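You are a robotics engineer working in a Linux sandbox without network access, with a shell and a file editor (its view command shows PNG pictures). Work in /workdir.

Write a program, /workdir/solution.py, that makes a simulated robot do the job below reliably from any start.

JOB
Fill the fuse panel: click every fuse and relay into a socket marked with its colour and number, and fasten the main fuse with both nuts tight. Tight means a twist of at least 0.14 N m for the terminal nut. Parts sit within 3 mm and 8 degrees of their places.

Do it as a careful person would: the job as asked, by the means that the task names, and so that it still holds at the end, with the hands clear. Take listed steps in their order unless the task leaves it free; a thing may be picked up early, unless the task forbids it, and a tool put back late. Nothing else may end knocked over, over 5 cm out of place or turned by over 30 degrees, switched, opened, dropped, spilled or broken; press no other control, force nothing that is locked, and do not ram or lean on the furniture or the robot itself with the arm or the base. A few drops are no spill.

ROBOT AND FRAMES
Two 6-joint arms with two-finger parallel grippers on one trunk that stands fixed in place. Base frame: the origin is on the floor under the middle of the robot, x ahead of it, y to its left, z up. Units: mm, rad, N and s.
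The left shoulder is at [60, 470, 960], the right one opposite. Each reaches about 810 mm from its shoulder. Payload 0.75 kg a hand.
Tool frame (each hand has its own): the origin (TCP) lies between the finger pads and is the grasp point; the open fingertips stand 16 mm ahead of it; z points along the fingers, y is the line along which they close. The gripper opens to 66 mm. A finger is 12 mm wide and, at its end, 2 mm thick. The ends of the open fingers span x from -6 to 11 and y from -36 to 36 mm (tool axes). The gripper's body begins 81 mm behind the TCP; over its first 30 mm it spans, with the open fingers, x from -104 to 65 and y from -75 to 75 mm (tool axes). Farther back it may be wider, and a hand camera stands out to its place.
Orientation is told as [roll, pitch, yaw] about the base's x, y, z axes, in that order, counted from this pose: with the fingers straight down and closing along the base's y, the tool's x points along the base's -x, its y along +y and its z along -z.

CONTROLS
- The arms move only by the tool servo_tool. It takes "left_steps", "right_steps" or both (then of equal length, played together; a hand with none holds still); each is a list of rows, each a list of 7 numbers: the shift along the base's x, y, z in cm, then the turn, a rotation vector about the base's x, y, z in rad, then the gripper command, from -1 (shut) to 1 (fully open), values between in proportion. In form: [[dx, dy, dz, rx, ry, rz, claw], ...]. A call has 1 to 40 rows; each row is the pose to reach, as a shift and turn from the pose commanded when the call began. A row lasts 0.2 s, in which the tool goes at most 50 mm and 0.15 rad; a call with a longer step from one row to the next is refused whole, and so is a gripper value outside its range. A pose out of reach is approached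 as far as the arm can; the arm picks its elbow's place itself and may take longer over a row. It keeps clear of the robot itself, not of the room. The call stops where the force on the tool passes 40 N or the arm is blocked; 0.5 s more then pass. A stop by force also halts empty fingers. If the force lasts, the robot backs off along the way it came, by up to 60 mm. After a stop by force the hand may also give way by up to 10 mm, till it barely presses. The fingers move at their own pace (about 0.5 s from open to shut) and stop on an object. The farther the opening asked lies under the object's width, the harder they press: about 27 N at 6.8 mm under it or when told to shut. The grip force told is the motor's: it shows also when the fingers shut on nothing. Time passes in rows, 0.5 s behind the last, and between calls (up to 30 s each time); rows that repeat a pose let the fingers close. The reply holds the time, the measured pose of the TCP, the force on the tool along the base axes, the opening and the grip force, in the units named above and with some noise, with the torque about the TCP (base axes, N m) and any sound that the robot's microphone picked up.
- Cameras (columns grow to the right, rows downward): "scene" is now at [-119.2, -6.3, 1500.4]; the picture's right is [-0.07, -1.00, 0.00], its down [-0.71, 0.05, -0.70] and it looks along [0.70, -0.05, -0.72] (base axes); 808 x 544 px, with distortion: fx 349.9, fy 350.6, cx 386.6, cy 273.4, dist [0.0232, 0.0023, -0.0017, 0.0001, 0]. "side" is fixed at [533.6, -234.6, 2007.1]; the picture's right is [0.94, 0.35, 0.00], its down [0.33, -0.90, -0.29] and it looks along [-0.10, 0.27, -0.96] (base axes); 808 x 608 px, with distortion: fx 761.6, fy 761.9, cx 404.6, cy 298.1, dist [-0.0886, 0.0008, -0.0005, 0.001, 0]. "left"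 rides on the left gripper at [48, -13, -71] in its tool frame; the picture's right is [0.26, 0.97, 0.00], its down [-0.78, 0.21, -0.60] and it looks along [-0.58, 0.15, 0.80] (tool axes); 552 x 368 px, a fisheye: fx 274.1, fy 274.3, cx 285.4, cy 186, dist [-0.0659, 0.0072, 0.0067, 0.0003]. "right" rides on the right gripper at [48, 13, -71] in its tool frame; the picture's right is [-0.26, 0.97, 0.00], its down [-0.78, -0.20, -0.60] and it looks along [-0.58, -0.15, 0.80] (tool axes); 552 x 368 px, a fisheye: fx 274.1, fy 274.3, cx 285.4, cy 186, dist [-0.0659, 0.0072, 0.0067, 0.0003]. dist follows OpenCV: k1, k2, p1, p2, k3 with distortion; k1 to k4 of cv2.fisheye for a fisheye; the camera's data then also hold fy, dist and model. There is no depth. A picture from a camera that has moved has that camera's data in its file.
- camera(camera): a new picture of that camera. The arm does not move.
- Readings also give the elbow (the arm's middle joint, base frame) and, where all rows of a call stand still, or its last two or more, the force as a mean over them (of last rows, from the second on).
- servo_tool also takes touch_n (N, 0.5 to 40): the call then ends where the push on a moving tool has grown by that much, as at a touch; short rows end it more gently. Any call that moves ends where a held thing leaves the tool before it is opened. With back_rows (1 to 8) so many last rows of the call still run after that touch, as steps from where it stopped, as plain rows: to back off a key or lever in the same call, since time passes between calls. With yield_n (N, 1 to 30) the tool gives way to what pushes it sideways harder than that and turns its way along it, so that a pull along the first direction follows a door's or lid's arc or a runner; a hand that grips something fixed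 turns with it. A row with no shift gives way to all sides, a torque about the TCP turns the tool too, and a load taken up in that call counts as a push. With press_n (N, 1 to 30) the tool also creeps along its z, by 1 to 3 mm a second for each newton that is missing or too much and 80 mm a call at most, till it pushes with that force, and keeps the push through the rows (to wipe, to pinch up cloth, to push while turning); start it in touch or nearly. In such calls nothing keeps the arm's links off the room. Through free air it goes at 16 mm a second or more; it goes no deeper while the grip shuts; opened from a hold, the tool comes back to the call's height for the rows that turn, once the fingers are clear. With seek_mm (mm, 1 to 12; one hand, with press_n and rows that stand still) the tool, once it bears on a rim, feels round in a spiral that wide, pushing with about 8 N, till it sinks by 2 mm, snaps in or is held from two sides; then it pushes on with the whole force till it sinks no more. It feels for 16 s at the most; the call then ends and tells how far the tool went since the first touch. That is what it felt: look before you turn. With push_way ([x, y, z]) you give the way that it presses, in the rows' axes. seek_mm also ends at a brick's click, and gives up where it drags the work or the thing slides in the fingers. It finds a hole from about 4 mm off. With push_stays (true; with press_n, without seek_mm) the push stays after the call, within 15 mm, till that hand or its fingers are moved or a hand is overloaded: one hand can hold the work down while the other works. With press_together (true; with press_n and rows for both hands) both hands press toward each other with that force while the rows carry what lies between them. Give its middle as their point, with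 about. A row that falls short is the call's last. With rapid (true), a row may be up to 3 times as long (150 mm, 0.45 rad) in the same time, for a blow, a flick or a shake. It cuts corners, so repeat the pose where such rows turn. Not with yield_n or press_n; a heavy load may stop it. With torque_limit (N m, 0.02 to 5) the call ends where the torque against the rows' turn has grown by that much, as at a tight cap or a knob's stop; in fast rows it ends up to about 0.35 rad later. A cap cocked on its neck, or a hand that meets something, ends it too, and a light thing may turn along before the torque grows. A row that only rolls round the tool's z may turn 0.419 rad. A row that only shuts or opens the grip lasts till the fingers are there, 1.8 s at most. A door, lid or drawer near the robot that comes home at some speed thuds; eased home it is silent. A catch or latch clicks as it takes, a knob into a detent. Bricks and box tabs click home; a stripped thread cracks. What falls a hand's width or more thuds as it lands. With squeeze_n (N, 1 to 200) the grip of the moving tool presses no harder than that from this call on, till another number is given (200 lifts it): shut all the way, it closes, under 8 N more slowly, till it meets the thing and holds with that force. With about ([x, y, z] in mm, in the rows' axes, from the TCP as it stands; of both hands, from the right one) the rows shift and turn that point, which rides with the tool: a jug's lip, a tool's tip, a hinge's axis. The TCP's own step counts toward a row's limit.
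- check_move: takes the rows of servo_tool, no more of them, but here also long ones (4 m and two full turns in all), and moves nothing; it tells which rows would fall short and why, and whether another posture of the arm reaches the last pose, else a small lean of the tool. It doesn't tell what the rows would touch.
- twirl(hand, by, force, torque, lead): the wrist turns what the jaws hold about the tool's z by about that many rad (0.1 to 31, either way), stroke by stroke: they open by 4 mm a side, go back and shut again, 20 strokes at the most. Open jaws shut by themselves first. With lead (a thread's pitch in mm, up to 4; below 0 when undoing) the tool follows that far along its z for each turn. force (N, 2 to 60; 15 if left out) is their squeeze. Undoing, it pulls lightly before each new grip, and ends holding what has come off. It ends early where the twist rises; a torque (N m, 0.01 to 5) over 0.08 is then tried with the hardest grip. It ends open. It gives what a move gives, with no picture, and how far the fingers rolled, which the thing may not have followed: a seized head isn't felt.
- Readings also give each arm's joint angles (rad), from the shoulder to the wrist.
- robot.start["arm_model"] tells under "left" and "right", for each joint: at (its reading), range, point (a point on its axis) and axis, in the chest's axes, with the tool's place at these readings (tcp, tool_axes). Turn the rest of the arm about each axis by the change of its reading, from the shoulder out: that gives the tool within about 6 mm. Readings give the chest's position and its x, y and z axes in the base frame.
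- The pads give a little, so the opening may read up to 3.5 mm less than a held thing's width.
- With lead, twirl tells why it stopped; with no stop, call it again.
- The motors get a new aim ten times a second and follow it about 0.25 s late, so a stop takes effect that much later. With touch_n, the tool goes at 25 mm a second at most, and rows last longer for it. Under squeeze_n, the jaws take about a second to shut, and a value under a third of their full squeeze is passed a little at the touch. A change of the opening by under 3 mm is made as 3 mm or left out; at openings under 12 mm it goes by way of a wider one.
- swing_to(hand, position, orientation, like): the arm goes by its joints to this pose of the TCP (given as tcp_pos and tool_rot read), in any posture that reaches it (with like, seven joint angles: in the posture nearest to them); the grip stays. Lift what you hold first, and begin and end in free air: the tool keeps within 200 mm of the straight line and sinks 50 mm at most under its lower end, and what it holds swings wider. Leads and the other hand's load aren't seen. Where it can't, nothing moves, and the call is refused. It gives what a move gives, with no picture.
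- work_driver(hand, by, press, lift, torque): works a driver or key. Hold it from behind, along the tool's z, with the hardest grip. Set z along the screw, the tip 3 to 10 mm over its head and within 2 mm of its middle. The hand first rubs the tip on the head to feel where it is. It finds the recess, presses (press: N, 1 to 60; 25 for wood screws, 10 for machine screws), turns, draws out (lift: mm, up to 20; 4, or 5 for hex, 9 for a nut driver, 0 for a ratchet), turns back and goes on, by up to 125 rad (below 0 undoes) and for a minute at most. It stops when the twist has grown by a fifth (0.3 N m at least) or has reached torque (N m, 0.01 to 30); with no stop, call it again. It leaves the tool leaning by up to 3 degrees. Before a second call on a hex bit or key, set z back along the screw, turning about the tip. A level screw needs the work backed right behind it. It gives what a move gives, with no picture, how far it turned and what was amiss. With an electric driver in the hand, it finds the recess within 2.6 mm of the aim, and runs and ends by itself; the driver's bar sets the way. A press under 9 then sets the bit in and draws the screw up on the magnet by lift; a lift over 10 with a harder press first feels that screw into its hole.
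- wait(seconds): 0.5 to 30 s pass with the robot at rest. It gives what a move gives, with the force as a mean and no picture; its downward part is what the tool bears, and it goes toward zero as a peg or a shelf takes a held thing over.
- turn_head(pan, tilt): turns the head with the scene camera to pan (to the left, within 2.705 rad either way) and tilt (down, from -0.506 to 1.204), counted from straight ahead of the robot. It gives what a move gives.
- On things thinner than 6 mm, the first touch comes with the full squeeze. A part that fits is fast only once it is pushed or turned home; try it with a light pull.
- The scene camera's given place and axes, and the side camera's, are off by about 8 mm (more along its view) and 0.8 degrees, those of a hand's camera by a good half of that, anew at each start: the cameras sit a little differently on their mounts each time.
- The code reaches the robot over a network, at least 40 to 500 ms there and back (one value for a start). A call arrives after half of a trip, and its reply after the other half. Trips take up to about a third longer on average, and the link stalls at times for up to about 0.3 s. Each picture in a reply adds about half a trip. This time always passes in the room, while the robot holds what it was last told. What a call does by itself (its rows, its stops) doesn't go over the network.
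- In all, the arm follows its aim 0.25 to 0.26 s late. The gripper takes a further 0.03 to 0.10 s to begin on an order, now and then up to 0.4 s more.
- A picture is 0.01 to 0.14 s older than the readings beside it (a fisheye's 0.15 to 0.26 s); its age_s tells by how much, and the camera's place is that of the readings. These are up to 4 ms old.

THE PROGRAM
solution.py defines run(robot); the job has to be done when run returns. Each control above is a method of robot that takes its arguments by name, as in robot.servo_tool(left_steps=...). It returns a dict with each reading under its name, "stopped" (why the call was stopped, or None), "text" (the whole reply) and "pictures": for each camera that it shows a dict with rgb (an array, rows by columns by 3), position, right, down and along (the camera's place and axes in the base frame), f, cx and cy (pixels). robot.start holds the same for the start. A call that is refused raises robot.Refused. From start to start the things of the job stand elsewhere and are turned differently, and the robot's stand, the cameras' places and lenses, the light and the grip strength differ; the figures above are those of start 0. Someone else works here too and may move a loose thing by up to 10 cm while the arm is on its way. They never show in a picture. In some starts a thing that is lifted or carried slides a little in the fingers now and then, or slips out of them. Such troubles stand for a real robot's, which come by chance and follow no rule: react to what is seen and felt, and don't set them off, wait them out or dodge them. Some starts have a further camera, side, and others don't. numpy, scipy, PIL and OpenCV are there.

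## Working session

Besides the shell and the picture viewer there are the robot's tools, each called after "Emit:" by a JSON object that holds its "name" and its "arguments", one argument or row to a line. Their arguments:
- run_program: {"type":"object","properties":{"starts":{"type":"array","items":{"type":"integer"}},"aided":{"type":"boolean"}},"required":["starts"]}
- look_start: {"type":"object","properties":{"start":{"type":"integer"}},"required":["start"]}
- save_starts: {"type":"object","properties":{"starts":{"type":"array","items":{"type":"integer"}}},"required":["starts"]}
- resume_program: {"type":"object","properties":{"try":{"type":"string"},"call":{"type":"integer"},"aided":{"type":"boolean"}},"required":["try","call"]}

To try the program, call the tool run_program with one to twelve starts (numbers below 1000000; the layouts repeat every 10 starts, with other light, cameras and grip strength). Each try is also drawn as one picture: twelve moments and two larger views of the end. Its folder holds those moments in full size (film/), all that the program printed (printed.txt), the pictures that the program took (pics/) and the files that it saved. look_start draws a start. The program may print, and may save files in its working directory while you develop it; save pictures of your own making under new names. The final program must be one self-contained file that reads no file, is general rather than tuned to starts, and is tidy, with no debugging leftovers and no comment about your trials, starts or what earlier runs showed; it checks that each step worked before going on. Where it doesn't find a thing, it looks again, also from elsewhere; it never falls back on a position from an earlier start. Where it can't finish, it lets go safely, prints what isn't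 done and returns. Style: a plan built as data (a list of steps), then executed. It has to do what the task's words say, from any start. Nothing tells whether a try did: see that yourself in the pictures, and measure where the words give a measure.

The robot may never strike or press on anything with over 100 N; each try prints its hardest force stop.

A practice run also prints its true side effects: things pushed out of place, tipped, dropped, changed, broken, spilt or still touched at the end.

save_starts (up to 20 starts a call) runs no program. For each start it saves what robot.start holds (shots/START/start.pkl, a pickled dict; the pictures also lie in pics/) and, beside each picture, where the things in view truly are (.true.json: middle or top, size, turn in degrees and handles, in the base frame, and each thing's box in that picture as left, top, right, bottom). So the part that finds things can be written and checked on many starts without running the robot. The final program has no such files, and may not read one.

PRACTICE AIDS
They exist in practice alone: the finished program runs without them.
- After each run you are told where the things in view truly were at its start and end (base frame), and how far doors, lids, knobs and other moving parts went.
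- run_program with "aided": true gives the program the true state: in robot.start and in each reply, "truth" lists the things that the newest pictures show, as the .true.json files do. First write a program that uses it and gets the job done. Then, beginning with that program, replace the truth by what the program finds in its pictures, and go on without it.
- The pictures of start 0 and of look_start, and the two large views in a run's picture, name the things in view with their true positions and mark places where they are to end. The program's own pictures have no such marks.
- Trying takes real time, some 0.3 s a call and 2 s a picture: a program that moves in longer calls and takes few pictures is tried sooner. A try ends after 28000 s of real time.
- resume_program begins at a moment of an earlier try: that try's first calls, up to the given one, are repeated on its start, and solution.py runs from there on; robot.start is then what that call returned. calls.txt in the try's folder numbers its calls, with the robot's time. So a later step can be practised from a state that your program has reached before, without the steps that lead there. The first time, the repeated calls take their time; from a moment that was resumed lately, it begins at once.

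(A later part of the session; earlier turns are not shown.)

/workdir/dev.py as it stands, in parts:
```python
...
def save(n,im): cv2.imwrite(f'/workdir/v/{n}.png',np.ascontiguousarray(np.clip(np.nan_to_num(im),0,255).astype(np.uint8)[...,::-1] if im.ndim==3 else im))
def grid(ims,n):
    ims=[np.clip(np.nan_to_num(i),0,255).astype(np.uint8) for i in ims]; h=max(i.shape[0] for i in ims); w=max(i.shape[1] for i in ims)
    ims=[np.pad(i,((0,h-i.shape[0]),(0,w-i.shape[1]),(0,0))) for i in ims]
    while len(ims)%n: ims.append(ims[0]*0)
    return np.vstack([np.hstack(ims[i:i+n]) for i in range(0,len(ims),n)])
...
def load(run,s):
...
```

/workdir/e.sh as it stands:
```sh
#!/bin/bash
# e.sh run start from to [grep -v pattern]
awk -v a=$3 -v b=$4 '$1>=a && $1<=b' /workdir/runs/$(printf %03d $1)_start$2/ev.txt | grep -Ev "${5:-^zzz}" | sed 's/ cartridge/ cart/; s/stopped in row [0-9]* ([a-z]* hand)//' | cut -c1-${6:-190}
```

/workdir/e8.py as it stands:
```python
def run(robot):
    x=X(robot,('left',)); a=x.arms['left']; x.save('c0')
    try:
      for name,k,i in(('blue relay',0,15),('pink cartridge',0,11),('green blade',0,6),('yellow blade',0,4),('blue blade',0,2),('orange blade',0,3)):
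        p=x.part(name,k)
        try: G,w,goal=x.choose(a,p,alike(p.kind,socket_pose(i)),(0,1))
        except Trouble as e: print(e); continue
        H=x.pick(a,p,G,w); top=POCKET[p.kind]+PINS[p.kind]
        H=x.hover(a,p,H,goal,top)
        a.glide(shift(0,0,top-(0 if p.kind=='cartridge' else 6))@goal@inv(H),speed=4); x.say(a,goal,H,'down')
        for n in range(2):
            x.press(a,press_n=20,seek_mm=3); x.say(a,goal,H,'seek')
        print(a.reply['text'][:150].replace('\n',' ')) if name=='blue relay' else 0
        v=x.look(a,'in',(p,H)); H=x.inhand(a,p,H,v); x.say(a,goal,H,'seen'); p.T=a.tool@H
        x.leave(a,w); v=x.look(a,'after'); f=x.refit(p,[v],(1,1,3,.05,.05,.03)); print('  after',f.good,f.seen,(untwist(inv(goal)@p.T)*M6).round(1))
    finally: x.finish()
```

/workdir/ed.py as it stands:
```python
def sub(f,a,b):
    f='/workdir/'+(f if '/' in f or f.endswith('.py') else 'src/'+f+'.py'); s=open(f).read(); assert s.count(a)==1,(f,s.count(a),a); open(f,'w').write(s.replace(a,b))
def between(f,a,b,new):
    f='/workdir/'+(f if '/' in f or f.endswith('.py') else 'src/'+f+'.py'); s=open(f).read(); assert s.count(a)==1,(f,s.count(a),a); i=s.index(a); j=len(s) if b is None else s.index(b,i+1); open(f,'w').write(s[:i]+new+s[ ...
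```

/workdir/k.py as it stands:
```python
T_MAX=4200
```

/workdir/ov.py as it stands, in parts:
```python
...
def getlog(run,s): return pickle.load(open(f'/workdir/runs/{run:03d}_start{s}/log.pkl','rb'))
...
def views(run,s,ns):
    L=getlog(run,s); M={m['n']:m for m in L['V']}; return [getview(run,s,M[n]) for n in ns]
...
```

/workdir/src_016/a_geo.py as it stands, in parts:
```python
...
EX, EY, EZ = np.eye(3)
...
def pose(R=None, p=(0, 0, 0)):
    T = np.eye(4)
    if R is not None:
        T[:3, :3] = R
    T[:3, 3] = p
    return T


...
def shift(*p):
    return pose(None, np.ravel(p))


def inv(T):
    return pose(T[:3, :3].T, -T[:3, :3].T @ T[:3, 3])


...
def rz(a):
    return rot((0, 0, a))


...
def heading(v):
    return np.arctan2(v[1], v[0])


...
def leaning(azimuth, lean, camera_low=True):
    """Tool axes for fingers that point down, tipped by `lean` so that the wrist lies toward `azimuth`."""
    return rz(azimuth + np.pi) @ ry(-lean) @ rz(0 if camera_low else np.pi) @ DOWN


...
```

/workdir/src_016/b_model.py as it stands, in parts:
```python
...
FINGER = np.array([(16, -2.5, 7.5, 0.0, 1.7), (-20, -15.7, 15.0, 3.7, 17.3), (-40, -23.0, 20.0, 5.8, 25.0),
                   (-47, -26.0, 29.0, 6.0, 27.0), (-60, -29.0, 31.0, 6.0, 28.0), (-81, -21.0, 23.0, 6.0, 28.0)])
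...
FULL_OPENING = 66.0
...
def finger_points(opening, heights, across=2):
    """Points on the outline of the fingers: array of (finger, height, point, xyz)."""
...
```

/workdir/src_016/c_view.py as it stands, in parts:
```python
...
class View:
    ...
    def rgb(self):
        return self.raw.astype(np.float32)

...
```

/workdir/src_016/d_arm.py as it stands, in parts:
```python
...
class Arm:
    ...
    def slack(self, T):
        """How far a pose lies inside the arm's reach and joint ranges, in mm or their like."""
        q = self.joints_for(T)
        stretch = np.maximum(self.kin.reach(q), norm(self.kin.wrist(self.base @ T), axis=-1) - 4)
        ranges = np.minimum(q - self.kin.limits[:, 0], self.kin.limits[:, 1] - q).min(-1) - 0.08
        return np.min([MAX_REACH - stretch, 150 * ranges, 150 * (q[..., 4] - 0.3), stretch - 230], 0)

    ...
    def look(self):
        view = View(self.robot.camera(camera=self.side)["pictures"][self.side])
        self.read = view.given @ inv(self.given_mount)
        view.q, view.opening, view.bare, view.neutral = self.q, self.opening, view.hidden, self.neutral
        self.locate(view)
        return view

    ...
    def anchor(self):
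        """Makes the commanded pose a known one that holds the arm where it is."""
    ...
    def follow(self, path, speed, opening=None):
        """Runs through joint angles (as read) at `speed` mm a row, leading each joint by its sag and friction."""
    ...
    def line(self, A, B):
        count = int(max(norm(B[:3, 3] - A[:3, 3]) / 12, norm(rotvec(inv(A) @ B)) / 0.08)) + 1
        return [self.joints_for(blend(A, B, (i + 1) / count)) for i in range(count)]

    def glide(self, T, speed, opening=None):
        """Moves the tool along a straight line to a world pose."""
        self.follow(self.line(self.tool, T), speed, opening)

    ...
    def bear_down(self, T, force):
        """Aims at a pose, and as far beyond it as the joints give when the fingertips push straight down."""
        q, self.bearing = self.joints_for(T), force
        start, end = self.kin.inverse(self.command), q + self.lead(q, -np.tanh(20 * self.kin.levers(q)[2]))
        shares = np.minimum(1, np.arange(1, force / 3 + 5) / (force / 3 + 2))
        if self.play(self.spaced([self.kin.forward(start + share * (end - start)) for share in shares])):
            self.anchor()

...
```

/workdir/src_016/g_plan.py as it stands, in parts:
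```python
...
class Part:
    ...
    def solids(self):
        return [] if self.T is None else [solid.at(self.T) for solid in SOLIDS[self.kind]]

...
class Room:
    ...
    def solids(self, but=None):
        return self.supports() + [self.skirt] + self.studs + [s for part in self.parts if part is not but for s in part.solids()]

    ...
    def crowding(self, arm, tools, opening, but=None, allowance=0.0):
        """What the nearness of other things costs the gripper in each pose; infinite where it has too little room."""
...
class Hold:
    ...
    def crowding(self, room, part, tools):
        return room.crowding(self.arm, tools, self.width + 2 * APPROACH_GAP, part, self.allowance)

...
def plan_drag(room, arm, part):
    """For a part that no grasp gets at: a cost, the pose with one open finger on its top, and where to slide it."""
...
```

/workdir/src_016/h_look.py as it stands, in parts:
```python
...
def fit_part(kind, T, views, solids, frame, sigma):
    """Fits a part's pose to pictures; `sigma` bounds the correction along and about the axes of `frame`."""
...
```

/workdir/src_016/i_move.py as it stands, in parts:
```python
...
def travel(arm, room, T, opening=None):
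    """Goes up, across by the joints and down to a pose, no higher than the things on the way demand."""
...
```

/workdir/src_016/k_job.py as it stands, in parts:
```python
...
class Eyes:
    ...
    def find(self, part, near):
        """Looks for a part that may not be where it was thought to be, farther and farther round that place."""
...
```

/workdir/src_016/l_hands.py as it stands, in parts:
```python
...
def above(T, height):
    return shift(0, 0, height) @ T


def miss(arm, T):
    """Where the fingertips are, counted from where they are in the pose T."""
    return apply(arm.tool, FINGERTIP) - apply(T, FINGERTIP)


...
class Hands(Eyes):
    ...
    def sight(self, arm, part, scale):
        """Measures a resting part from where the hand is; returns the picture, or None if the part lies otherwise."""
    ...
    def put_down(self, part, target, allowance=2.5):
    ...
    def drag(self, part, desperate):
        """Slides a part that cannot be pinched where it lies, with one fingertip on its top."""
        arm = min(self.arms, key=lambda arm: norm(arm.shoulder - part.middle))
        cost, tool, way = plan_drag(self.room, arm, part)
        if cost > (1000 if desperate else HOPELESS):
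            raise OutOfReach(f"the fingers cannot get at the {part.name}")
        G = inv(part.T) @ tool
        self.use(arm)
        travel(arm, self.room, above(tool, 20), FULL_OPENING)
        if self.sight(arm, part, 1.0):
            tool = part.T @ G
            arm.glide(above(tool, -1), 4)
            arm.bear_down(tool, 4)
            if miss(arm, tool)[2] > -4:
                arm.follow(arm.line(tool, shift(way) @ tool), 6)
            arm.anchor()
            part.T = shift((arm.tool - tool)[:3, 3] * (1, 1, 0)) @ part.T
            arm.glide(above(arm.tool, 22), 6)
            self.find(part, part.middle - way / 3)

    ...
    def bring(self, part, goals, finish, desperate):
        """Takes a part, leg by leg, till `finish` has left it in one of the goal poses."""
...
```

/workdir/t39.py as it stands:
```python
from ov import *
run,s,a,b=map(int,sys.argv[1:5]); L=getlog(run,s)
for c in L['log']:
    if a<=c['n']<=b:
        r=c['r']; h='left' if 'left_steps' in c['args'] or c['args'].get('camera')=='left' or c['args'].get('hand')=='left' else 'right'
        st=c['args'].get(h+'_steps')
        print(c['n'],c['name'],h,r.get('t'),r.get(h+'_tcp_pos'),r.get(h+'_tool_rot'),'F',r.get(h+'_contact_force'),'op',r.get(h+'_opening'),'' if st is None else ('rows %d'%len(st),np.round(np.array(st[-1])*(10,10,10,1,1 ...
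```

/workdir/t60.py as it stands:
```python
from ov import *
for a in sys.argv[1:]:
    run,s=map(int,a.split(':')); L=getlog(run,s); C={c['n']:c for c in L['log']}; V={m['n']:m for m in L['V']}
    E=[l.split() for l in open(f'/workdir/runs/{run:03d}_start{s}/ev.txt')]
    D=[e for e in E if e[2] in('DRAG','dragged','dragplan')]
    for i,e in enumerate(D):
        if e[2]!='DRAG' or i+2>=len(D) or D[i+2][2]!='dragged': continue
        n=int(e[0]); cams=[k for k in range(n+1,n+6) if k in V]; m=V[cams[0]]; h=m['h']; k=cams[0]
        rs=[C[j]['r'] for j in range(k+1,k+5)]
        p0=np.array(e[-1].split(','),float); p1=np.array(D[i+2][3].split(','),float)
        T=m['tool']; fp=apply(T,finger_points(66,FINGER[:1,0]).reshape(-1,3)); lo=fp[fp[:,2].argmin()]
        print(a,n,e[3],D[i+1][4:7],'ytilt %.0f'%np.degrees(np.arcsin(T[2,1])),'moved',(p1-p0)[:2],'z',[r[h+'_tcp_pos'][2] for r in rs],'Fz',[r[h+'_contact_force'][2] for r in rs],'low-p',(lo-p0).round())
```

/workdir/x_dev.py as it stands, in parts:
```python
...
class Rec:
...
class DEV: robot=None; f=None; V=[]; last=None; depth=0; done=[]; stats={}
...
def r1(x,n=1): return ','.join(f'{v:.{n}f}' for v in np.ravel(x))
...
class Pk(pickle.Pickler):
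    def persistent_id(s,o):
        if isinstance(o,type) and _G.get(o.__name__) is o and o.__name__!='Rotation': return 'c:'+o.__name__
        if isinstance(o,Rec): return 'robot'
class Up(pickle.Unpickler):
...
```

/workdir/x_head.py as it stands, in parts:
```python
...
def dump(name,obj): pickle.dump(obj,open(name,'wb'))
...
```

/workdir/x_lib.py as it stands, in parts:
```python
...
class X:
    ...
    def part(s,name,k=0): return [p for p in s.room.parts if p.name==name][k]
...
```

```bash
cd /workdir && cat mk.sh; cat > e13.py <<'EOF'
def run(robot):
    DEV.robot=Rec(robot); DEV.f=open('ev.txt','w')
    job,DEV.done,DEV.robot.n=Up(open('/workdir/runs/016_start33/c301.pkl','rb')).load()
    arm=job.arms[0]; room=job.room; part=[p for p in room.parts if p.name=='green blade' and p.home is None][0]
    sgn=1
    try:
      for opening,tilt,force,low in [(66,0,4,True),(66,-16,4,True),(66,-30,4,True),(66,-16,10,True),(0,0,4,True),(0,-16,4,True),(0,0,4,False),(30,6,4,True),(66,3,4,False),(66,0,8,True)]:
        az=heading(arm.shoulder-part.middle); R0=leaning(az,0.78,low)
        R=R0@rz(np.arcsin(np.sin(np.radians(tilt))/np.sin(0.78)))
        C=finger_points(opening,FINGER[:1,0])[:,:4]@R.T   # finger, height, point
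        C=finger_points(opening,FINGER[:1,0])[:,0]@R.T
        f=C[...,2].min(1).argmin()
        if tilt>0: f=1-f
        c=C[f][C[f][:,2].argmin()]
        way=sgn*25*rz(az+np.pi/2)@EX; sgn=-sgn
        def tool(): return pose(R,part.middle+4.5*EZ-c)
        travel(arm,room,above(tool(),20),opening)
        if not job.sight(arm,part,1.0): continue
        T=tool(); p0=part.middle
        arm.glide(above(T,-1),4); z0=arm.tool[2,3]-T[2,3]; arm.bear_down(T,force); z1=arm.tool[2,3]-T[2,3]
        arm.follow(arm.line(T,shift(way)@T),6); z2=arm.tool[2,3]-T[2,3]; arm.anchor(); went=(arm.tool-T)[:2,3]
        arm.glide(above(arm.tool,22),6); job.find(part,p0+way/2)
        print(opening,tilt,force,low,'ytilt%.0f'%np.degrees(np.arcsin(R[2,1])),'z',r1([z0,z1,z2]),'went',r1(went,0),'moved',r1((part.middle-p0)[:2],0))
    except Exception: print(traceback.format_exc()[-600:])
    pickle.dump(dict(V=DEV.V,log=DEV.robot.log),open('log.pkl','wb'))
EOF
./mk.sh src/*.py x_dev.py k.py e13.py
```

```text
#!/bin/bash
# usage: mk.sh files... -> solution.py
cat "$@" | grep -v '^from \(geo\|kin\|base\) import' > /workdir/solution.py
```

Emit:
{"name": "resume_program", "arguments": {
  "try": "016_start33",
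  "call": 301
}}

```text
start 33: the program ran to its end; ended at 1056 s after 122 calls; force stops 0; side effects: none; picture: runs/017_start33/film.png
truly, at the start (base frame, mm): main fuse middle [545.0, 200.0, 826.0], turned -15.0 degrees; green blade fuse middle [544.0, 320.0, 804.0], turned 163.0 degrees; yellow blade fuse middle [456.0, 181.0, 804.0], turned -27.0 degrees; blue blade fuse middle [500.0, 318.0, 804.0], turned -25.0 degrees; orange blade fuse middle [458.0, 110.0, 804.0], turned 118.0 degrees; yellow blade fuse middle [702.0, 108.0, 804.0], turned -55.0 degrees; red blade fuse middle [553.0, 411.0, 804.0], turned -49.0 degrees; green blade fuse middle [646.0, 382.0, 804.0], turned -88.0 degrees; orange blade fuse middle [589.0, 331.0, 804.0], turned -46.0 degrees; pink cartridge fuse middle [553.0, -159.0, 819.0], turned -93.0 degrees; yellow cartridge fuse middle [602.0, -257.0, 819.0], turned -93.0 degrees; green cartridge fuse middle [497.0, -204.0, 819.0], turned -93.0 degrees; pink cartridge fuse middle [548.0, -255.0, 819.0], turned -93.0 degrees; red cartridge fuse middle [607.0, -161.0, 819.0], turned -93.0 degrees; black relay middle [494.0, -252.0, 825.0], turned -93.0 degrees; white relay middle [604.0, -209.0, 825.0], turned -93.0 degrees
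truly, at the end (base frame, mm): main fuse middle [566.0, 239.0, 826.0], turned -29.0 degrees; green blade fuse middle [556.0, 372.0, 804.0], turned 169.0 degrees; yellow blade fuse middle [531.0, 21.0, 828.0], turned -90.0 degrees; blue blade fuse middle [531.0, 79.0, 828.0], turned -90.0 degrees; orange blade fuse middle [531.0, -66.0, 828.0], turned 90.0 degrees; yellow blade fuse middle [702.0, 108.0, 804.0], turned -55.0 degrees; red blade fuse middle [530.0, -8.0, 828.0], turned -90.0 degrees; green blade fuse middle [531.0, -37.0, 829.0], turned -90.0 degrees; orange blade fuse middle [531.0, 50.0, 828.0], turned -90.0 degrees; pink cartridge fuse middle [553.0, -159.0, 819.0], turned -93.0 degrees; yellow cartridge fuse middle [602.0, -257.0, 819.0], turned -93.0 degrees; green cartridge fuse middle [497.0, -204.0, 819.0], turned -93.0 degrees; pink cartridge fuse middle [548.0, -255.0, 819.0], turned -93.0 degrees; red cartridge fuse middle [607.0, -161.0, 819.0], turned -93.0 degrees; black relay middle [494.0, -252.0, 825.0], turned -93.0 degrees; white relay middle [604.0, -209.0, 825.0], turned -93.0 degrees
66 0 4 True ytilt0 z -0.2,-1.0,0.1 went -8,-19 moved -9,-10
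66 -16 4 True ytilt-16 z 7.6,7.4,7.1 went 5,0 moved 8,29
66 -16 10 True ytilt-16 z 8.0,7.2,7.5 went 1,-15 moved 2,13
0 0 4 True ytilt0 z 17.5,10.7,11.2 went -32,-15 moved -0,-4
0 -16 4 True ytilt-16 z 2.8,-1.7,3.4 went 7,39 moved -1,-2
0 0 4 False ytilt-0 z 10.2,10.5,12.7 went -6,-27 moved -1,1
30 6 4 True ytilt6 z 10.8,10.3,5.0 went 4,24 moved -3,6
66 3 4 False ytilt-3 z 11.8,10.9,8.1 went -0,-7 moved 0,2
66 0 8 True ytilt0 z 3.9,-0.5,0.2 went 7,11 moved 6,8
```

```bash
cd /workdir && ls runs/017_start33/film; cat runs/017_start33/ev.txt | grep -v 'stock\|undetected' | cut -c1-140 | head -40
```

```text
00_0s.png
01_37s.png
02_69s.png
03_118s.png
04_168s.png
05_222s.png
06_284s.png
07_389s.png
08_488s.png
09_693s.png
10_859s.png
11_1056s.png
303 742 track green blade 58/64 2.8,-0.1,1.5 0.0,-0.2,-0.0 
308 752 FIND green blade -42,279,-24
312 761 TRACKFAIL green blade 88/160 -7.5,-0.0,-0.8 0.0,0.0,9.0 
312 761 track black main 95/133 9.2,-6.3,1.1 0.2,-0.0,-6.3 panel 129/139 -0.7,0.0,0.5
312 761 detect green blade 1.15 -47,281,-25 -0.00,1.00,-0.00
312 761 found -47,281,-25 -0.00,1.00,-0.00 True
314 768 track green blade 40/42 0.7,0.9,0.5 -0.0,-0.2,-1.0 
320 788 FIND green blade -43,293,-25
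324 798 TRACKFAIL green blade 28/121 0.5,1.0,-0.6 -0.0,0.0,4.2 panel 70/72 -0.5,-0.0,0.5
324 798 TRACKFAIL black main 46/130 2.2,-1.4,0.6 -0.0,0.0,5.6 panel 70/72 -0.5,-0.0,0.5
324 798 detect green blade 1.23 -39,311,-25 -0.00,1.00,0.00
324 798 detect black main 0.93 -24,191,-3 -0.00,-0.01,1.00
324 798 found -39,311,-25 -0.00,1.00,0.00 True
326 808 TRACKFAIL green blade 42/82 1.7,1.2,-0.3 -0.0,-0.1,-0.6 
326 808 FIND green blade -39,311,-25
330 817 track black main 89/134 -1.0,0.2,-1.0 0.2,0.0,0.2 
330 817 found -40,312,-25 0.00,1.00,-0.00 True
332 823 track green blade 41/78 1.4,0.3,-0.4 -0.0,-0.1,-0.2 
338 842 FIND green blade -35,324,-25
342 852 track black main 84/114 -3.3,10.0,-2.0 0.2,-0.1,-3.7 panel 42/44 -0.2,-0.0,0.3
342 852 found -36,325,-22 0.00,1.00,-0.00 True
344 859 track green blade 57/70 0.3,4.1,-1.3 0.1,0.2,-1.0 
349 870 FIND green blade -38,317,-24
353 878 track black main 84/119 0.0,-0.1,0.4 0.2,-0.1,-0.2 panel 56/56 -0.3,0.2,0.1
353 878 found -36,325,-23 0.00,1.00,0.00 True
355 885 track green blade 47/78 1.5,1.7,-1.6 -0.1,-0.0,0.7 
361 899 FIND green blade -31,339,-25
366 914 track black main 84/119 -0.7,0.4,-0.8 0.3,-0.0,-0.1 
366 914 found -36,325,-25 0.00,1.00,-0.00 True
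368 919 track green blade 28/33 0.9,-0.5,-0.5 0.0,0.0,0.8 panel 31/58 0.1,-0.1,0.3
374 931 FIND green blade -38,312,-25
382 943 TRACKFAIL black main 23/214 -6.2,-6.8,0.2 0.0,0.0,-7.4 panel 96/121 -0.4,-0.1,0.3
382 943 detect black main 0.95,0.61 -28,201,-4 0.00,-0.00,1.00
382 943 found -35,325,-24 -0.00,1.00,-0.00 True
384 954 track green blade 47/63 2.6,1.0,-1.6 0.0,0.4,0.0 
390 968 FIND green blade -30,338,-26
396 986 track black main 80/120 11.8,4.5,-0.5 0.2,-0.1,1.2 panel 117/130 -0.7,0.2,0.2
396 986 found -36,332,-24 -0.00,1.00,-0.00 True
399 1001 track green blade 33/40 -0.4,-2.1,0.1 -0.0,-0.0,-1.0 panel 44/68 -0.6,0.2,-0.4
404 1012 FIND green blade -39,318,-24
```

```bash
cd /workdir && python - <<'EOF'
s=open('e13.py').read()
s=s.replace("""    try:
      for opening""","""    try:
      goal=shift(20,85,0)@part.T
      job.bring(part,[goal],lambda p,g:(job.put_down(p,g),p.H is None)[1],False)
      for opening""")
s=s.replace("travel(arm,room,above(tool(),20),opening)","travel(arm,room,above(tool(),20),opening); cr=room.crowding(arm,tool()[None],opening,part,1.0)[0]")
s=s.replace("'went',","'cr%.1f'%cr,'went',")
open('e13.py','w').write(s)
EOF
./mk.sh src/*.py x_dev.py k.py e13.py
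```

```text
(no output)
```

Emit:
{"name": "resume_program", "arguments": {
  "try": "016_start33",
  "call": 301
}}

```text
start 33: the program ran to its end; ended at 870 s after 91 calls; force stops 0; side effects: none; picture: runs/018_start33/film.png
truly, at the start (base frame, mm): main fuse middle [545.0, 200.0, 826.0], turned -15.0 degrees; green blade fuse middle [544.0, 320.0, 804.0], turned 163.0 degrees; yellow blade fuse middle [456.0, 181.0, 804.0], turned -27.0 degrees; blue blade fuse middle [500.0, 318.0, 804.0], turned -25.0 degrees; orange blade fuse middle [458.0, 110.0, 804.0], turned 118.0 degrees; yellow blade fuse middle [702.0, 108.0, 804.0], turned -55.0 degrees; red blade fuse middle [553.0, 411.0, 804.0], turned -49.0 degrees; green blade fuse middle [646.0, 382.0, 804.0], turned -88.0 degrees; orange blade fuse middle [589.0, 331.0, 804.0], turned -46.0 degrees; pink cartridge fuse middle [553.0, -159.0, 819.0], turned -93.0 degrees; yellow cartridge fuse middle [602.0, -257.0, 819.0], turned -93.0 degrees; green cartridge fuse middle [497.0, -204.0, 819.0], turned -93.0 degrees; pink cartridge fuse middle [548.0, -255.0, 819.0], turned -93.0 degrees; red cartridge fuse middle [607.0, -161.0, 819.0], turned -93.0 degrees; black relay middle [494.0, -252.0, 825.0], turned -93.0 degrees; white relay middle [604.0, -209.0, 825.0], turned -93.0 degrees
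truly, at the end (base frame, mm): main fuse middle [554.0, 194.0, 826.0], turned -21.0 degrees; green blade fuse middle [570.0, 400.0, 804.0], turned 154.0 degrees; yellow blade fuse middle [531.0, 21.0, 828.0], turned -90.0 degrees; blue blade fuse middle [531.0, 79.0, 828.0], turned -90.0 degrees; orange blade fuse middle [531.0, -66.0, 828.0], turned 90.0 degrees; yellow blade fuse middle [702.0, 108.0, 804.0], turned -55.0 degrees; red blade fuse middle [530.0, -8.0, 828.0], turned -90.0 degrees; green blade fuse middle [531.0, -37.0, 829.0], turned -90.0 degrees; orange blade fuse middle [531.0, 50.0, 828.0], turned -90.0 degrees; pink cartridge fuse middle [553.0, -159.0, 819.0], turned -93.0 degrees; yellow cartridge fuse middle [602.0, -257.0, 819.0], turned -93.0 degrees; green cartridge fuse middle [497.0, -204.0, 819.0], turned -93.0 degrees; pink cartridge fuse middle [548.0, -255.0, 819.0], turned -93.0 degrees; red cartridge fuse middle [607.0, -161.0, 819.0], turned -93.0 degrees; black relay middle [494.0, -252.0, 825.0], turned -93.0 degrees; white relay middle [604.0, -209.0, 825.0], turned -93.0 degrees
66 0 4 True ytilt0 z 0.1,-0.5,0.1 cr0.0 went -3,-22 moved -5,-21
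66 -16 4 True ytilt-16 z -3.2,-3.5,-3.7 cr0.0 went -1,1 moved 8,16
  File "solution.py", line 2293, in <lambda>
    wrapm(Eyes,'track',pre=lambda j,p,*a:p.T,post=lambda r,T,j,p,vs,*a:(len(vs)==1 or not r) and ev('track' if r else 'TRACKFAIL',p.name,f'{DEV.last[1].good}/{DEV.last[1].seen}',r1((DEV.last[0]-T)[:3,3]),r1(np.degrees(rotvec(DEV.last[0]@inv(T)))),pfs(vs[-1])))
                                                                                                                                                                                                                                                           ~~^^^^
IndexError: list index out of range
```

```bash
cd /workdir && cat runs/018_start33/printed.txt
```

```text
66 0 4 True ytilt0 z 0.1,-0.5,0.1 cr0.0 went -3,-22 moved -5,-21
66 -16 4 True ytilt-16 z -3.2,-3.5,-3.7 cr0.0 went -1,1 moved 8,16
  File "solution.py", line 2293, in <lambda>
    wrapm(Eyes,'track',pre=lambda j,p,*a:p.T,post=lambda r,T,j,p,vs,*a:(len(vs)==1 or not r) and ev('track' if r else 'TRACKFAIL',p.name,f'{DEV.last[1].good}/{DEV.last[1].seen}',r1((DEV.last[0]-T)[:3,3]),r1(np.degrees(rotvec(DEV.last[0]@inv(T)))),pfs(vs[-1])))
                                                                                                                                                                                                                                                           ~~^^^^
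IndexError: list index out of range
```

```bash
cd /workdir && sed -i "s/,pfs(vs\[-1\])))/,pfs(vs[-1]) if vs else 'noviews'))/" x_dev.py && grep -v 'stock\|undetected' runs/018_start33/ev.txt | cut -c1-140 | head -30; cat runs/018_start33/calls.txt | sed -n '315,345p' | cut -c1-120
```

```text
301 0 pick green blade left 34 -41,291,-26 lean0h az89 sl70 -> -11,372,-26 lean0h az89 last
303 746 track green blade 81/89 0.8,0.4,0.5 -0.1,0.0,0.5 
305 748 track green blade 69/75 0.7,0.3,-0.4 0.0,-0.0,0.1 
307 751 grip op 32.9 F 32.4 -33.6,297.1,-27.9
309 753 gauge green blade 57/71 d-1.1 n1 0.4,0.0,-0.4 -0.2,0.0,0.5 op 32.9 
309 753 put green blade -11,372,-26 lean1h az107
312 757 gauge green blade 50/71 d-0.3 n1 -0.1,0.1,-0.1 -0.1,0.6,-0.1 op 32.9 
313 759 release green blade -10.6,373.3,-25.3 60.3,-81.7,-81.5
317 767 track green blade 47/64 2.4,0.5,0.9 0.2,0.0,0.4 
322 777 FIND green blade -20,365,-25
326 786 TRACKFAIL green blade 63/157 -0.2,-6.1,0.5 -0.0,0.0,0.3 
326 786 detect green blade 1.31 -23,356,-25 0.00,1.00,-0.00
326 786 found -23,356,-25 0.00,1.00,-0.00 True
328 794 track green blade 62/79 1.8,1.0,-0.3 0.2,-0.0,0.3 
336 813 FIND green blade -19,369,-25
346 823 TRACKFAIL green blade 29/85 2.5,5.1,0.4 -0.0,-0.0,-4.9 
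346 823 detect green blade 1.04 -14,373,-26 -0.00,1.00,-0.00
346 823 found -14,373,-26 -0.00,1.00,-0.00 True
350 828 TRACKFAIL green blade 0/0 0.0,0.0,0.0 0.0,0.0,0.0 
350 828 FIND green blade -14,373,-26
365 842 track green blade 44/51 1.0,0.5,0.1 -0.0,-0.0,-0.1 
365 842 found -13,373,-26 -0.00,1.00,-0.00 True
368 845 TRACKFAIL green blade 0/0 0.0,0.0,0.0 0.0,0.0,0.0 
368 845 FIND green blade -13,373,-26
315 762.3 s servo_tool
316 767.4 s servo_tool
317 767.7 s camera
318 770.2 s servo_tool
319 772.2 s servo_tool
320 774.2 s servo_tool
321 775.2 s swing_to
322 777.0 s servo_tool
323 783.2 s servo_tool
324 783.5 s camera
325 786.4 s servo_tool
326 786.6 s camera
327 793.5 s servo_tool
328 793.8 s camera
329 802.8 s servo_tool
330 805.4 s servo_tool
331 806.8 s servo_tool
332 807.8 s servo_tool
333 808.8 s servo_tool
334 809.8 s swing_to
335 811.2 s servo_tool
336 813.4 s servo_tool
337 815.9 s servo_tool
338 816.2 s camera
339 817.9 s servo_tool
340 818.1 s camera
341 819.6 s servo_tool
342 820.9 s servo_tool
343 821.1 s camera
344 822.4 s servo_tool
345 823.4 s servo_tool
```

```bash
cd /workdir && python t39.py 18 33 327 336; python - <<'EOF'
from ov import *
L=getlog(18,33)
for c in L['log']:
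    if 326<=c['n']<=350 and c['name']!='camera': print(c['n'],c['r'].get('left_joint angles'),c['r'].get('stopped'), len(c['args'].get('left_steps',[])))
EOF
```

```text
327 servo_tool left 793.5 [541.3, 347.7, 851.8] [-0.346, -0.684, 0.3] F [-6.1, 0.9, 3.8] op 65.7 ('rows 25', array([ 11.89,   1.17, -10.1 ,  -1.65,  -0.6 ,   1.91,   1.  ])) 
328 camera left None None None F None op None  
329 servo_tool left 802.8 [538.2, 341.1, 830.9] [-0.749, 0.035, 1.389] F [-3.5, -2.1, 4.6] op 65.0 ('rows 40', array([ -5.52,   5.03, -26.66,  -0.82,   0.19,   0.89,   1.  ])) 
330 servo_tool left 805.4 [540.0, 352.3, 827.2] [-0.347, -0.674, 0.314] F [-0.3, 0.5, 2.2] op 65.7 ('rows 9', array([ 0.24,  0.11, -1.77,  0.83, -0.17, -0.9 ,  1.  ])) 
331 servo_tool left 806.8 [540.0, 353.9, 826.4] [-0.15, -0.729, -0.007] F [0.5, 0.9, 2.6] op 65.7 ('rows 40', array([-5.13, -1.54, -6.7 , -0.34,  0.09,  0.37,  1.  ])) 
332 servo_tool left 807.8 [540.5, 354.3, 826.7] [-0.148, -0.733, -0.005] F [0.8, 1.2, 3.7] op 65.7 ('rows 6', array([-0.45, -0.13, -0.58,  0.33, -0.07, -0.37,  1.  ])) 
333 servo_tool left 808.8 [540.5, 354.0, 826.5] [-0.136, -0.737, -0.026] F [0.6, -0.8, 3.3] op 65.7 ('rows 23', array([11.58, 28.21, 15.68,  1.35, -0.28, -1.47,  1.  ])) 
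334 swing_to left 809.8 [540.5, 354.3, 826.6] [-0.148, -0.735, -0.007] F [-1.8, 1.7, -0.6] op 65.7  
335 servo_tool left 811.2 [542.3, 353.3, 839.6] [-0.155, -0.74, -0.004] F [-1.5, -2.6, -5.4] op 65.7 ('rows 40', array([ 3.98, -1.33, 30.55,  0.59, -0.16, -0.61,  1.  ])) 
336 servo_tool left 813.4 [543.3, 353.9, 842.3] [-0.682, -0.356, 0.941] F [0.3, -1.0, -4.7] op 65.7 ('rows 7', array([ 0.02, -0.11,  1.73, -0.62,  0.15,  0.62,  1.  ])) 
327 [0.26, 0.354, 0.0, 2.056, -2.189, 0.037, 2.613] None 25
329 [0.279, 0.405, 0.0, 2.066, -2.67, 0.089, -1.946] None 40
330 [0.251, 0.414, 0.0, 2.068, -2.822, 0.087, -3.028] None 9
331 [0.241, 0.414, 0.0, 2.068, -3.065, 0.082, -3.047] None 40
332 [0.241, 0.414, 0.0, 2.068, -3.037, 0.087, -3.074] None 6
333 [0.239, 0.414, 0.0, 2.07, -3.054, 0.087, -3.072] None 23
334 [0.239, 0.414, 0.0, 2.07, -3.039, 0.087, -3.074] None 0
335 [0.239, 0.384, 0.0, 2.063, -3.065, 0.059, -3.046] None 40
336 [0.239, 0.379, 0.0, 2.061, -2.967, 0.054, -2.269] None 7
337 [0.251, 0.241, 0.0, 2.166, -2.606, 0.271, -3.056] None 29
339 [0.134, 0.239, 0.0, 2.117, -3.054, 0.241, -3.032] None 33
341 [0.127, 0.241, 0.0, 2.115, -3.06, 0.255, -3.051] None 40
342 [0.147, 0.241, 0.0, 2.108, -3.042, 0.223, -3.014] None 5
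344 [0.136, 0.239, 0.0, 2.107, -3.058, 0.241, -3.056] None 40
345 [0.138, 0.241, 0.0, 2.107, -3.06, 0.241, -3.04] None 6
347 [0.138, 0.241, 0.0, 2.107, -3.051, 0.251, -3.065] None 40
348 [0.15, 0.25, 0.0, 2.121, -3.054, 0.283, -2.897] None 40
349 [0.155, 0.257, 0.0, 2.133, -3.067, 0.278, -3.046] None 6
```

```bash
cd /workdir && python - <<'EOF'
s=open('e13.py').read()
s=s.replace("az=heading(arm.shoulder-part.middle); R0","az=heading(arm.shoulder-part.middle)-0.65; R0")
s=s.replace("cr=room.crowding(arm,tool()[None],opening,part,1.0)[0]","cr=room.crowding(arm,tool()[None],opening,part,1.0)[0]; sl=arm.slack(tool())")
s=s.replace("'cr%.1f'%cr,","'cr%.1f sl%.0f'%(cr,sl),")
s=s.replace("shift(20,85,0)","shift(30,75,0)")
open('e13.py','w').write(s)
EOF
./mk.sh src/*.py x_dev.py k.py e13.py
```

```text
(no output)
```

Emit:
{"name": "resume_program", "arguments": {
  "try": "016_start33",
  "call": 301
}}

```text
start 33: the program ran to its end; ended at 1012 s after 126 calls; force stops 0; side effects: none; picture: runs/019_start33/film.png
truly, at the start (base frame, mm): main fuse middle [545.0, 200.0, 826.0], turned -15.0 degrees; green blade fuse middle [544.0, 320.0, 804.0], turned 163.0 degrees; yellow blade fuse middle [456.0, 181.0, 804.0], turned -27.0 degrees; blue blade fuse middle [500.0, 318.0, 804.0], turned -25.0 degrees; orange blade fuse middle [458.0, 110.0, 804.0], turned 118.0 degrees; yellow blade fuse middle [702.0, 108.0, 804.0], turned -55.0 degrees; red blade fuse middle [553.0, 411.0, 804.0], turned -49.0 degrees; green blade fuse middle [646.0, 382.0, 804.0], turned -88.0 degrees; orange blade fuse middle [589.0, 331.0, 804.0], turned -46.0 degrees; pink cartridge fuse middle [553.0, -159.0, 819.0], turned -93.0 degrees; yellow cartridge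 fuse middle [602.0, -257.0, 819.0], turned -93.0 degrees; green cartridge fuse middle [497.0, -204.0, 819.0], turned -93.0 degrees; pink cartridge fuse middle [548.0, -255.0, 819.0], turned -93.0 degrees; red cartridge fuse middle [607.0, -161.0, 819.0], turned -93.0 degrees; black relay middle [494.0, -252.0, 825.0], turned -93.0 degrees; white relay middle [604.0, -209.0, 825.0], turned -93.0 degrees
truly, at the end (base frame, mm): main fuse middle [554.0, 194.0, 826.0], turned -21.0 degrees; green blade fuse middle [583.0, 367.0, 804.0], turned 160.0 degrees; yellow blade fuse middle [531.0, 21.0, 828.0], turned -90.0 degrees; blue blade fuse middle [531.0, 79.0, 828.0], turned -90.0 degrees; orange blade fuse middle [531.0, -66.0, 828.0], turned 90.0 degrees; yellow blade fuse middle [702.0, 108.0, 804.0], turned -55.0 degrees; red blade fuse middle [530.0, -8.0, 828.0], turned -90.0 degrees; green blade fuse middle [531.0, -37.0, 829.0], turned -90.0 degrees; orange blade fuse middle [531.0, 50.0, 828.0], turned -90.0 degrees; pink cartridge fuse middle [553.0, -159.0, 819.0], turned -93.0 degrees; yellow cartridge fuse middle [602.0, -257.0, 819.0], turned -93.0 degrees; green cartridge fuse middle [497.0, -204.0, 819.0], turned -93.0 degrees; pink cartridge fuse middle [548.0, -255.0, 819.0], turned -93.0 degrees; red cartridge fuse middle [607.0, -161.0, 819.0], turned -93.0 degrees; black relay middle [494.0, -252.0, 825.0], turned -93.0 degrees; white relay middle [604.0, -209.0, 825.0], turned -93.0 degrees
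66 0 4 True ytilt0 z 0.1,-1.0,-0.2 cr0.0 sl45 went -18,-15 moved -16,-14
66 -16 4 True ytilt-16 z 0.5,-0.0,0.4 cr0.0 sl31 went 19,11 moved 19,11
66 -30 4 True ytilt-30 z 0.3,-0.2,0.3 cr0.0 sl33 went -17,-13 moved -18,-13
66 -16 10 True ytilt-16 z 0.9,-0.2,-0.3 cr0.1 sl31 went 18,6 moved 16,5
0 0 4 True ytilt0 z 0.3,-0.5,0.1 cr0.0 sl38 went -16,-14 moved -15,-12
0 -16 4 True ytilt-16 z 1.3,0.7,0.6 cr0.0 sl38 went 19,8 moved 16,7
0 0 4 False ytilt-0 z -0.4,-1.1,-0.5 cr0.0 sl38 went -17,-13 moved -17,-12
30 6 4 True ytilt6 z -0.2,-0.5,-0.0 cr0.1 sl34 went 18,10 moved 18,9
66 3 4 False ytilt-3 z -0.4,-1.5,-1.1 cr0.1 sl31 went -19,-15 moved -20,-12
66 0 8 True ytilt0 z 0.2,-1.1,-1.5 cr0.0 sl45 went 18,4 moved 18,4
```

```bash
cd /workdir && cat > e14.py <<'EOF'
def run(robot):
    DEV.robot=Rec(robot); DEV.f=open('ev.txt','w')
    job,DEV.done,DEV.robot.n=Up(open('/workdir/runs/016_start33/c301.pkl','rb')).load()
    arm=job.arms[0]; room=job.room; part=[p for p in room.parts if p.name=='yellow blade' and p.home is None][0]
    try:
        cost,tool,way=plan_drag(room,arm,part); G=inv(part.T)@tool
        travel(arm,room,above(tool,20),FULL_OPENING); job.sight(arm,part,1.0); tool=part.T@G
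        def rep(t):
            v=job.look(arm); T,fit=fit_part(part.kind,part.T,[v],room.solids(part),shift(part.middle),(4,4,2,.005,.005,.1))
            if fit.support>.5: part.T=T
            print(t,v.n,r1(miss(arm,tool)),'part',r1(part.middle),fit.good,fit.seen,'F',r1(arm.reply['left_contact_force']),'placed',v.placed)
        arm.glide(above(tool,-1),4); rep('down'); arm.bear_down(tool,4); rep('bear')
        for k in range(5):
            arm.follow(arm.line(shift(way*k/10)@tool,shift(way*(k+1)/10)@tool),6); rep('go')
        arm.anchor(); arm.glide(above(arm.tool,22),6); job.find(part,part.middle); print(r1(part.middle))
    except Exception: print(traceback.format_exc()[-600:])
    pickle.dump(dict(V=DEV.V,log=DEV.robot.log),open('log.pkl','wb'))
EOF
./mk.sh src/*.py x_dev.py k.py e14.py
```

```text
(no output)
```

Emit:
{"name": "resume_program", "arguments": {
  "try": "016_start33",
  "call": 301
}}

```text
start 33: the program ran to its end; ended at 773 s after 22 calls; force stops 0; side effects: none; picture: runs/020_start33/film.png
truly, at the start (base frame, mm): main fuse middle [545.0, 200.0, 826.0], turned -15.0 degrees; green blade fuse middle [544.0, 320.0, 804.0], turned 163.0 degrees; yellow blade fuse middle [456.0, 181.0, 804.0], turned -27.0 degrees; blue blade fuse middle [500.0, 318.0, 804.0], turned -25.0 degrees; orange blade fuse middle [458.0, 110.0, 804.0], turned 118.0 degrees; yellow blade fuse middle [702.0, 108.0, 804.0], turned -55.0 degrees; red blade fuse middle [553.0, 411.0, 804.0], turned -49.0 degrees; green blade fuse middle [646.0, 382.0, 804.0], turned -88.0 degrees; orange blade fuse middle [589.0, 331.0, 804.0], turned -46.0 degrees; pink cartridge fuse middle [553.0, -159.0, 819.0], turned -93.0 degrees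; yellow cartridge fuse middle [602.0, -257.0, 819.0], turned -93.0 degrees; green cartridge fuse middle [497.0, -204.0, 819.0], turned -93.0 degrees; pink cartridge fuse middle [548.0, -255.0, 819.0], turned -93.0 degrees; red cartridge fuse middle [607.0, -161.0, 819.0], turned -93.0 degrees; black relay middle [494.0, -252.0, 825.0], turned -93.0 degrees; white relay middle [604.0, -209.0, 825.0], turned -93.0 degrees
truly, at the end (base frame, mm): main fuse middle [554.0, 194.0, 826.0], turned -21.0 degrees; green blade fuse middle [544.0, 320.0, 804.0], turned 163.0 degrees; yellow blade fuse middle [531.0, 21.0, 828.0], turned -90.0 degrees; blue blade fuse middle [531.0, 79.0, 828.0], turned -90.0 degrees; orange blade fuse middle [531.0, -66.0, 828.0], turned 90.0 degrees; yellow blade fuse middle [702.0, 108.0, 804.0], turned -56.0 degrees; red blade fuse middle [530.0, -8.0, 828.0], turned -90.0 degrees; green blade fuse middle [531.0, -37.0, 829.0], turned -90.0 degrees; orange blade fuse middle [531.0, 50.0, 828.0], turned -90.0 degrees; pink cartridge fuse middle [553.0, -159.0, 819.0], turned -93.0 degrees; yellow cartridge fuse middle [602.0, -257.0, 819.0], turned -93.0 degrees; green cartridge fuse middle [497.0, -204.0, 819.0], turned -93.0 degrees; pink cartridge fuse middle [548.0, -255.0, 819.0], turned -93.0 degrees; red cartridge fuse middle [607.0, -161.0, 819.0], turned -93.0 degrees; black relay middle [494.0, -252.0, 825.0], turned -93.0 degrees; white relay middle [604.0, -209.0, 825.0], turned -93.0 degrees
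down 305 0.3,-3.1,2.6 part 127.8,71.8,-24.6 10 12 F -10.8,4.9,3.1 placed True
bear 307 -0.6,-2.3,0.2 part 127.7,72.0,-24.7 3 4 F 10.1,-5.9,8.3 placed True
go 309 -1.6,4.9,0.5 part 127.5,72.3,-24.8 7 8 F 14.3,-8.4,1.1 placed True
go 311 -1.9,10.6,-0.2 part 127.2,71.0,-24.9 11 11 F 14.4,-7.8,1.3 placed True
go 313 -4.6,17.2,-5.8 part 127.2,71.0,-24.9 3 7 F 17.5,-10.8,-0.4 placed True
go 315 -4.7,23.0,-5.3 part 127.2,71.0,-24.9 2 7 F 16.8,-9.7,-2.1 placed True
go 317 -4.7,28.7,-5.5 part 127.2,71.0,-24.9 5 7 F 16.7,-9.2,-2.4 placed True
126.2,71.6,-25.5
```

```bash
cd /workdir && python - <<'EOF'
from ov import *
V=views(20,33,[303,305,307,309,311,313])
ims=[]
for v in V:
    im=v.rgb[60:260,250:500]; im=cv2.resize(255*(im/255)**.75,None,fx=2.2,fy=2.2,interpolation=cv2.INTER_CUBIC); cv2.putText(im,str(v.n),(5,20),0,.7,(255,255,255),2); ims.append(im)
save('o',grid(ims,3))
EOF
```

```text
(no output)
```

View /workdir/v/o.png

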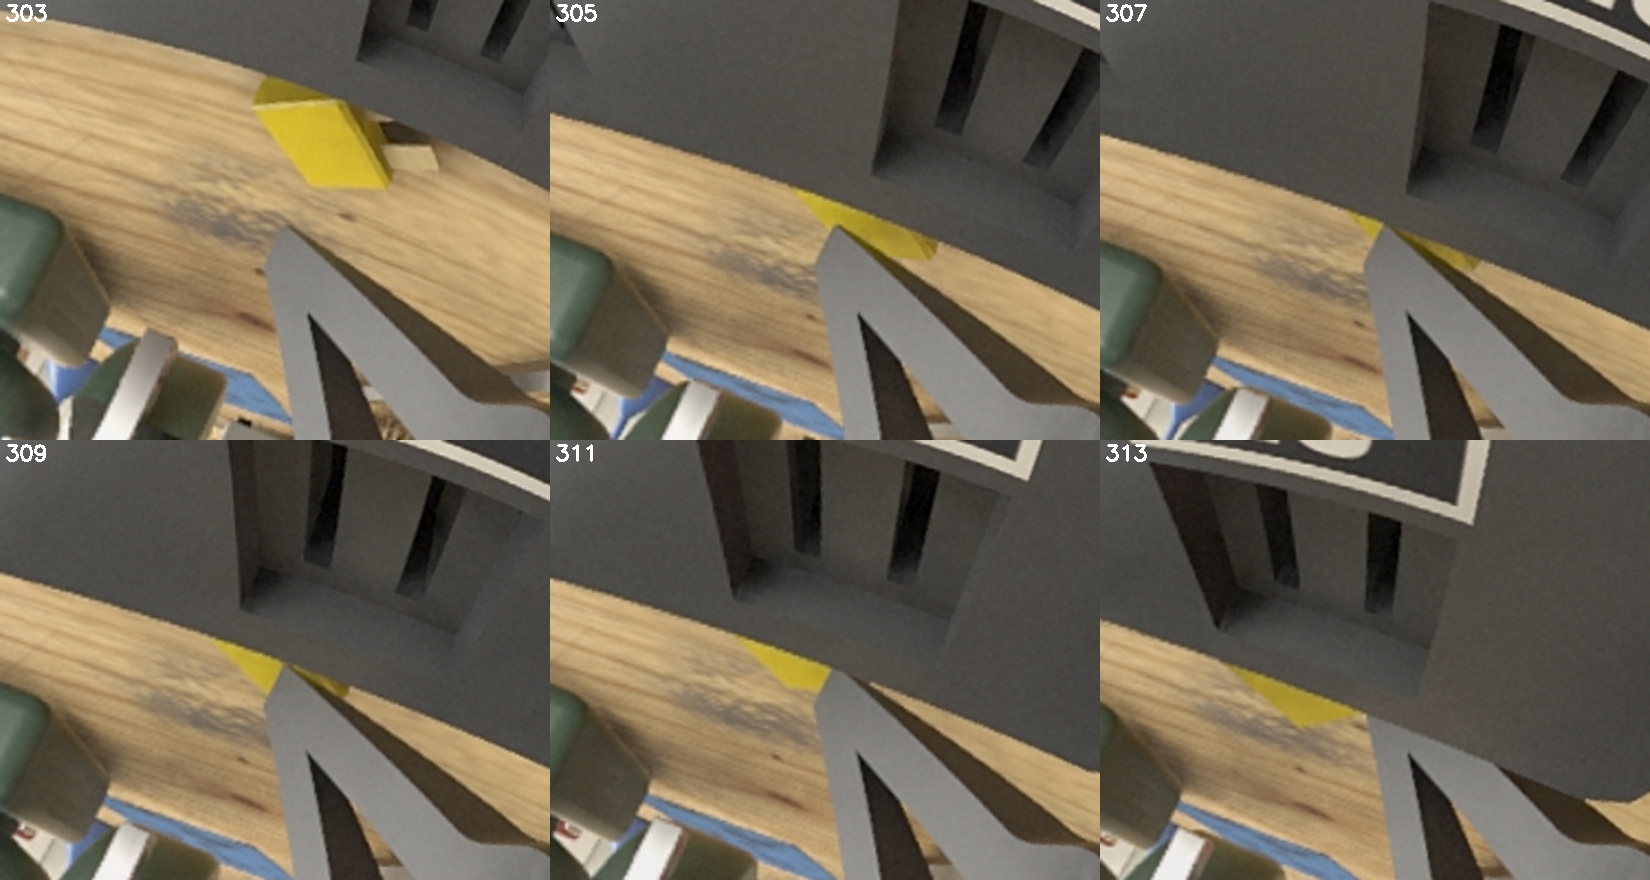

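```bash
cd /workdir && python - <<'EOF'
from ed import *
sub('src/l_hands.py','arm.bear_down(tool, 4)','arm.bear_down(tool, 9)')
EOF
cat > e15.py <<'EOF'
STOP_AT='socket 1'
RESUME={'path':'/workdir/runs/016_start33/c301.pkl'}
EOF
./mk.sh src/*.py x_dev.py k.py e15.py
```

```text
(no output)
```

Emit:
{"name": "resume_program", "arguments": {
  "try": "016_start33",
  "call": 301
}}

```text
start 33: the program ran to its end; ended at 739 s after 0 calls; force stops 0; side effects: none; picture: runs/021_start33/film.png
truly, at the start (base frame, mm): main fuse middle [545.0, 200.0, 826.0], turned -15.0 degrees; green blade fuse middle [544.0, 320.0, 804.0], turned 163.0 degrees; yellow blade fuse middle [456.0, 181.0, 804.0], turned -27.0 degrees; blue blade fuse middle [500.0, 318.0, 804.0], turned -25.0 degrees; orange blade fuse middle [458.0, 110.0, 804.0], turned 118.0 degrees; yellow blade fuse middle [702.0, 108.0, 804.0], turned -55.0 degrees; red blade fuse middle [553.0, 411.0, 804.0], turned -49.0 degrees; green blade fuse middle [646.0, 382.0, 804.0], turned -88.0 degrees; orange blade fuse middle [589.0, 331.0, 804.0], turned -46.0 degrees; pink cartridge fuse middle [553.0, -159.0, 819.0], turned -93.0 degrees; yellow cartridge fuse middle [602.0, -257.0, 819.0], turned -93.0 degrees; green cartridge fuse middle [497.0, -204.0, 819.0], turned -93.0 degrees; pink cartridge fuse middle [548.0, -255.0, 819.0], turned -93.0 degrees; red cartridge fuse middle [607.0, -161.0, 819.0], turned -93.0 degrees; black relay middle [494.0, -252.0, 825.0], turned -93.0 degrees; white relay middle [604.0, -209.0, 825.0], turned -93.0 degrees
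truly, at the end (base frame, mm): main fuse middle [554.0, 194.0, 826.0], turned -21.0 degrees; green blade fuse middle [544.0, 320.0, 804.0], turned 163.0 degrees; yellow blade fuse middle [531.0, 21.0, 828.0], turned -90.0 degrees; blue blade fuse middle [531.0, 79.0, 828.0], turned -90.0 degrees; orange blade fuse middle [531.0, -66.0, 828.0], turned 90.0 degrees; yellow blade fuse middle [702.0, 108.0, 804.0], turned -55.0 degrees; red blade fuse middle [530.0, -8.0, 828.0], turned -90.0 degrees; green blade fuse middle [531.0, -37.0, 829.0], turned -90.0 degrees; orange blade fuse middle [531.0, 50.0, 828.0], turned -90.0 degrees; pink cartridge fuse middle [553.0, -159.0, 819.0], turned -93.0 degrees; yellow cartridge fuse middle [602.0, -257.0, 819.0], turned -93.0 degrees; green cartridge fuse middle [497.0, -204.0, 819.0], turned -93.0 degrees; pink cartridge fuse middle [548.0, -255.0, 819.0], turned -93.0 degrees; red cartridge fuse middle [607.0, -161.0, 819.0], turned -93.0 degrees; black relay middle [494.0, -252.0, 825.0], turned -93.0 degrees; white relay middle [604.0, -209.0, 825.0], turned -93.0 degrees
                    ~~~~~~~~~~~~^^^^^^^^^^^^
  File "solution.py", line 2226, in work_through
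    undone = {step: reason for step in undone if (reason := attempt(job, step))}
                                                            ~~~~~~~^^^^^^^^^^^
  File "solution.py", line 2343, in attempt
    checkpoint(job); ev('STEP',step[0]); r=_attempt(job,step)
    ~~~~~~~~~~^^^^^
  File "solution.py", line 2269, in checkpoint
    with open(f'c{DEV.robot.n}.pkl','wb') as f: Pk(f).dump((job,DEV.done,DEV.robot.n))
                                                ~~~~~~~~~~^^^^^^^^^^^^^^^^^^^^^^^^^^^^
_pickle.PicklingError: Can't pickle <class '<run_path>.Job'>: import of module '<run_path>' failed

95 MB 11 steps 0 s 0 real {'CRASH': 1}
```

```bash
cd /workdir && ./e.sh 21 33 300 999 'stock|undetected' 170; python t60.py 21:33
```

```text
301 0 CRASH Traceback (most recent call last):Traceback (most recent call last):
  File "/workdir/t60.py", line 5, in <module>
    D=[e for e in E if e[2] in('DRAG','dragged','dragplan')]
                       ~^^^
IndexError: list index out of range
```

```bash
cd /workdir && python - <<'EOF'
from ed import *
sub('x_dev.py',"if isinstance(o,type) and _G.get(o.__name__) is o and","if isinstance(o,type) and (_G.get(o.__name__) is o or o is _Job) and")
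EOF
./mk.sh src/*.py x_dev.py k.py e15.py
```

```text
(no output)
```

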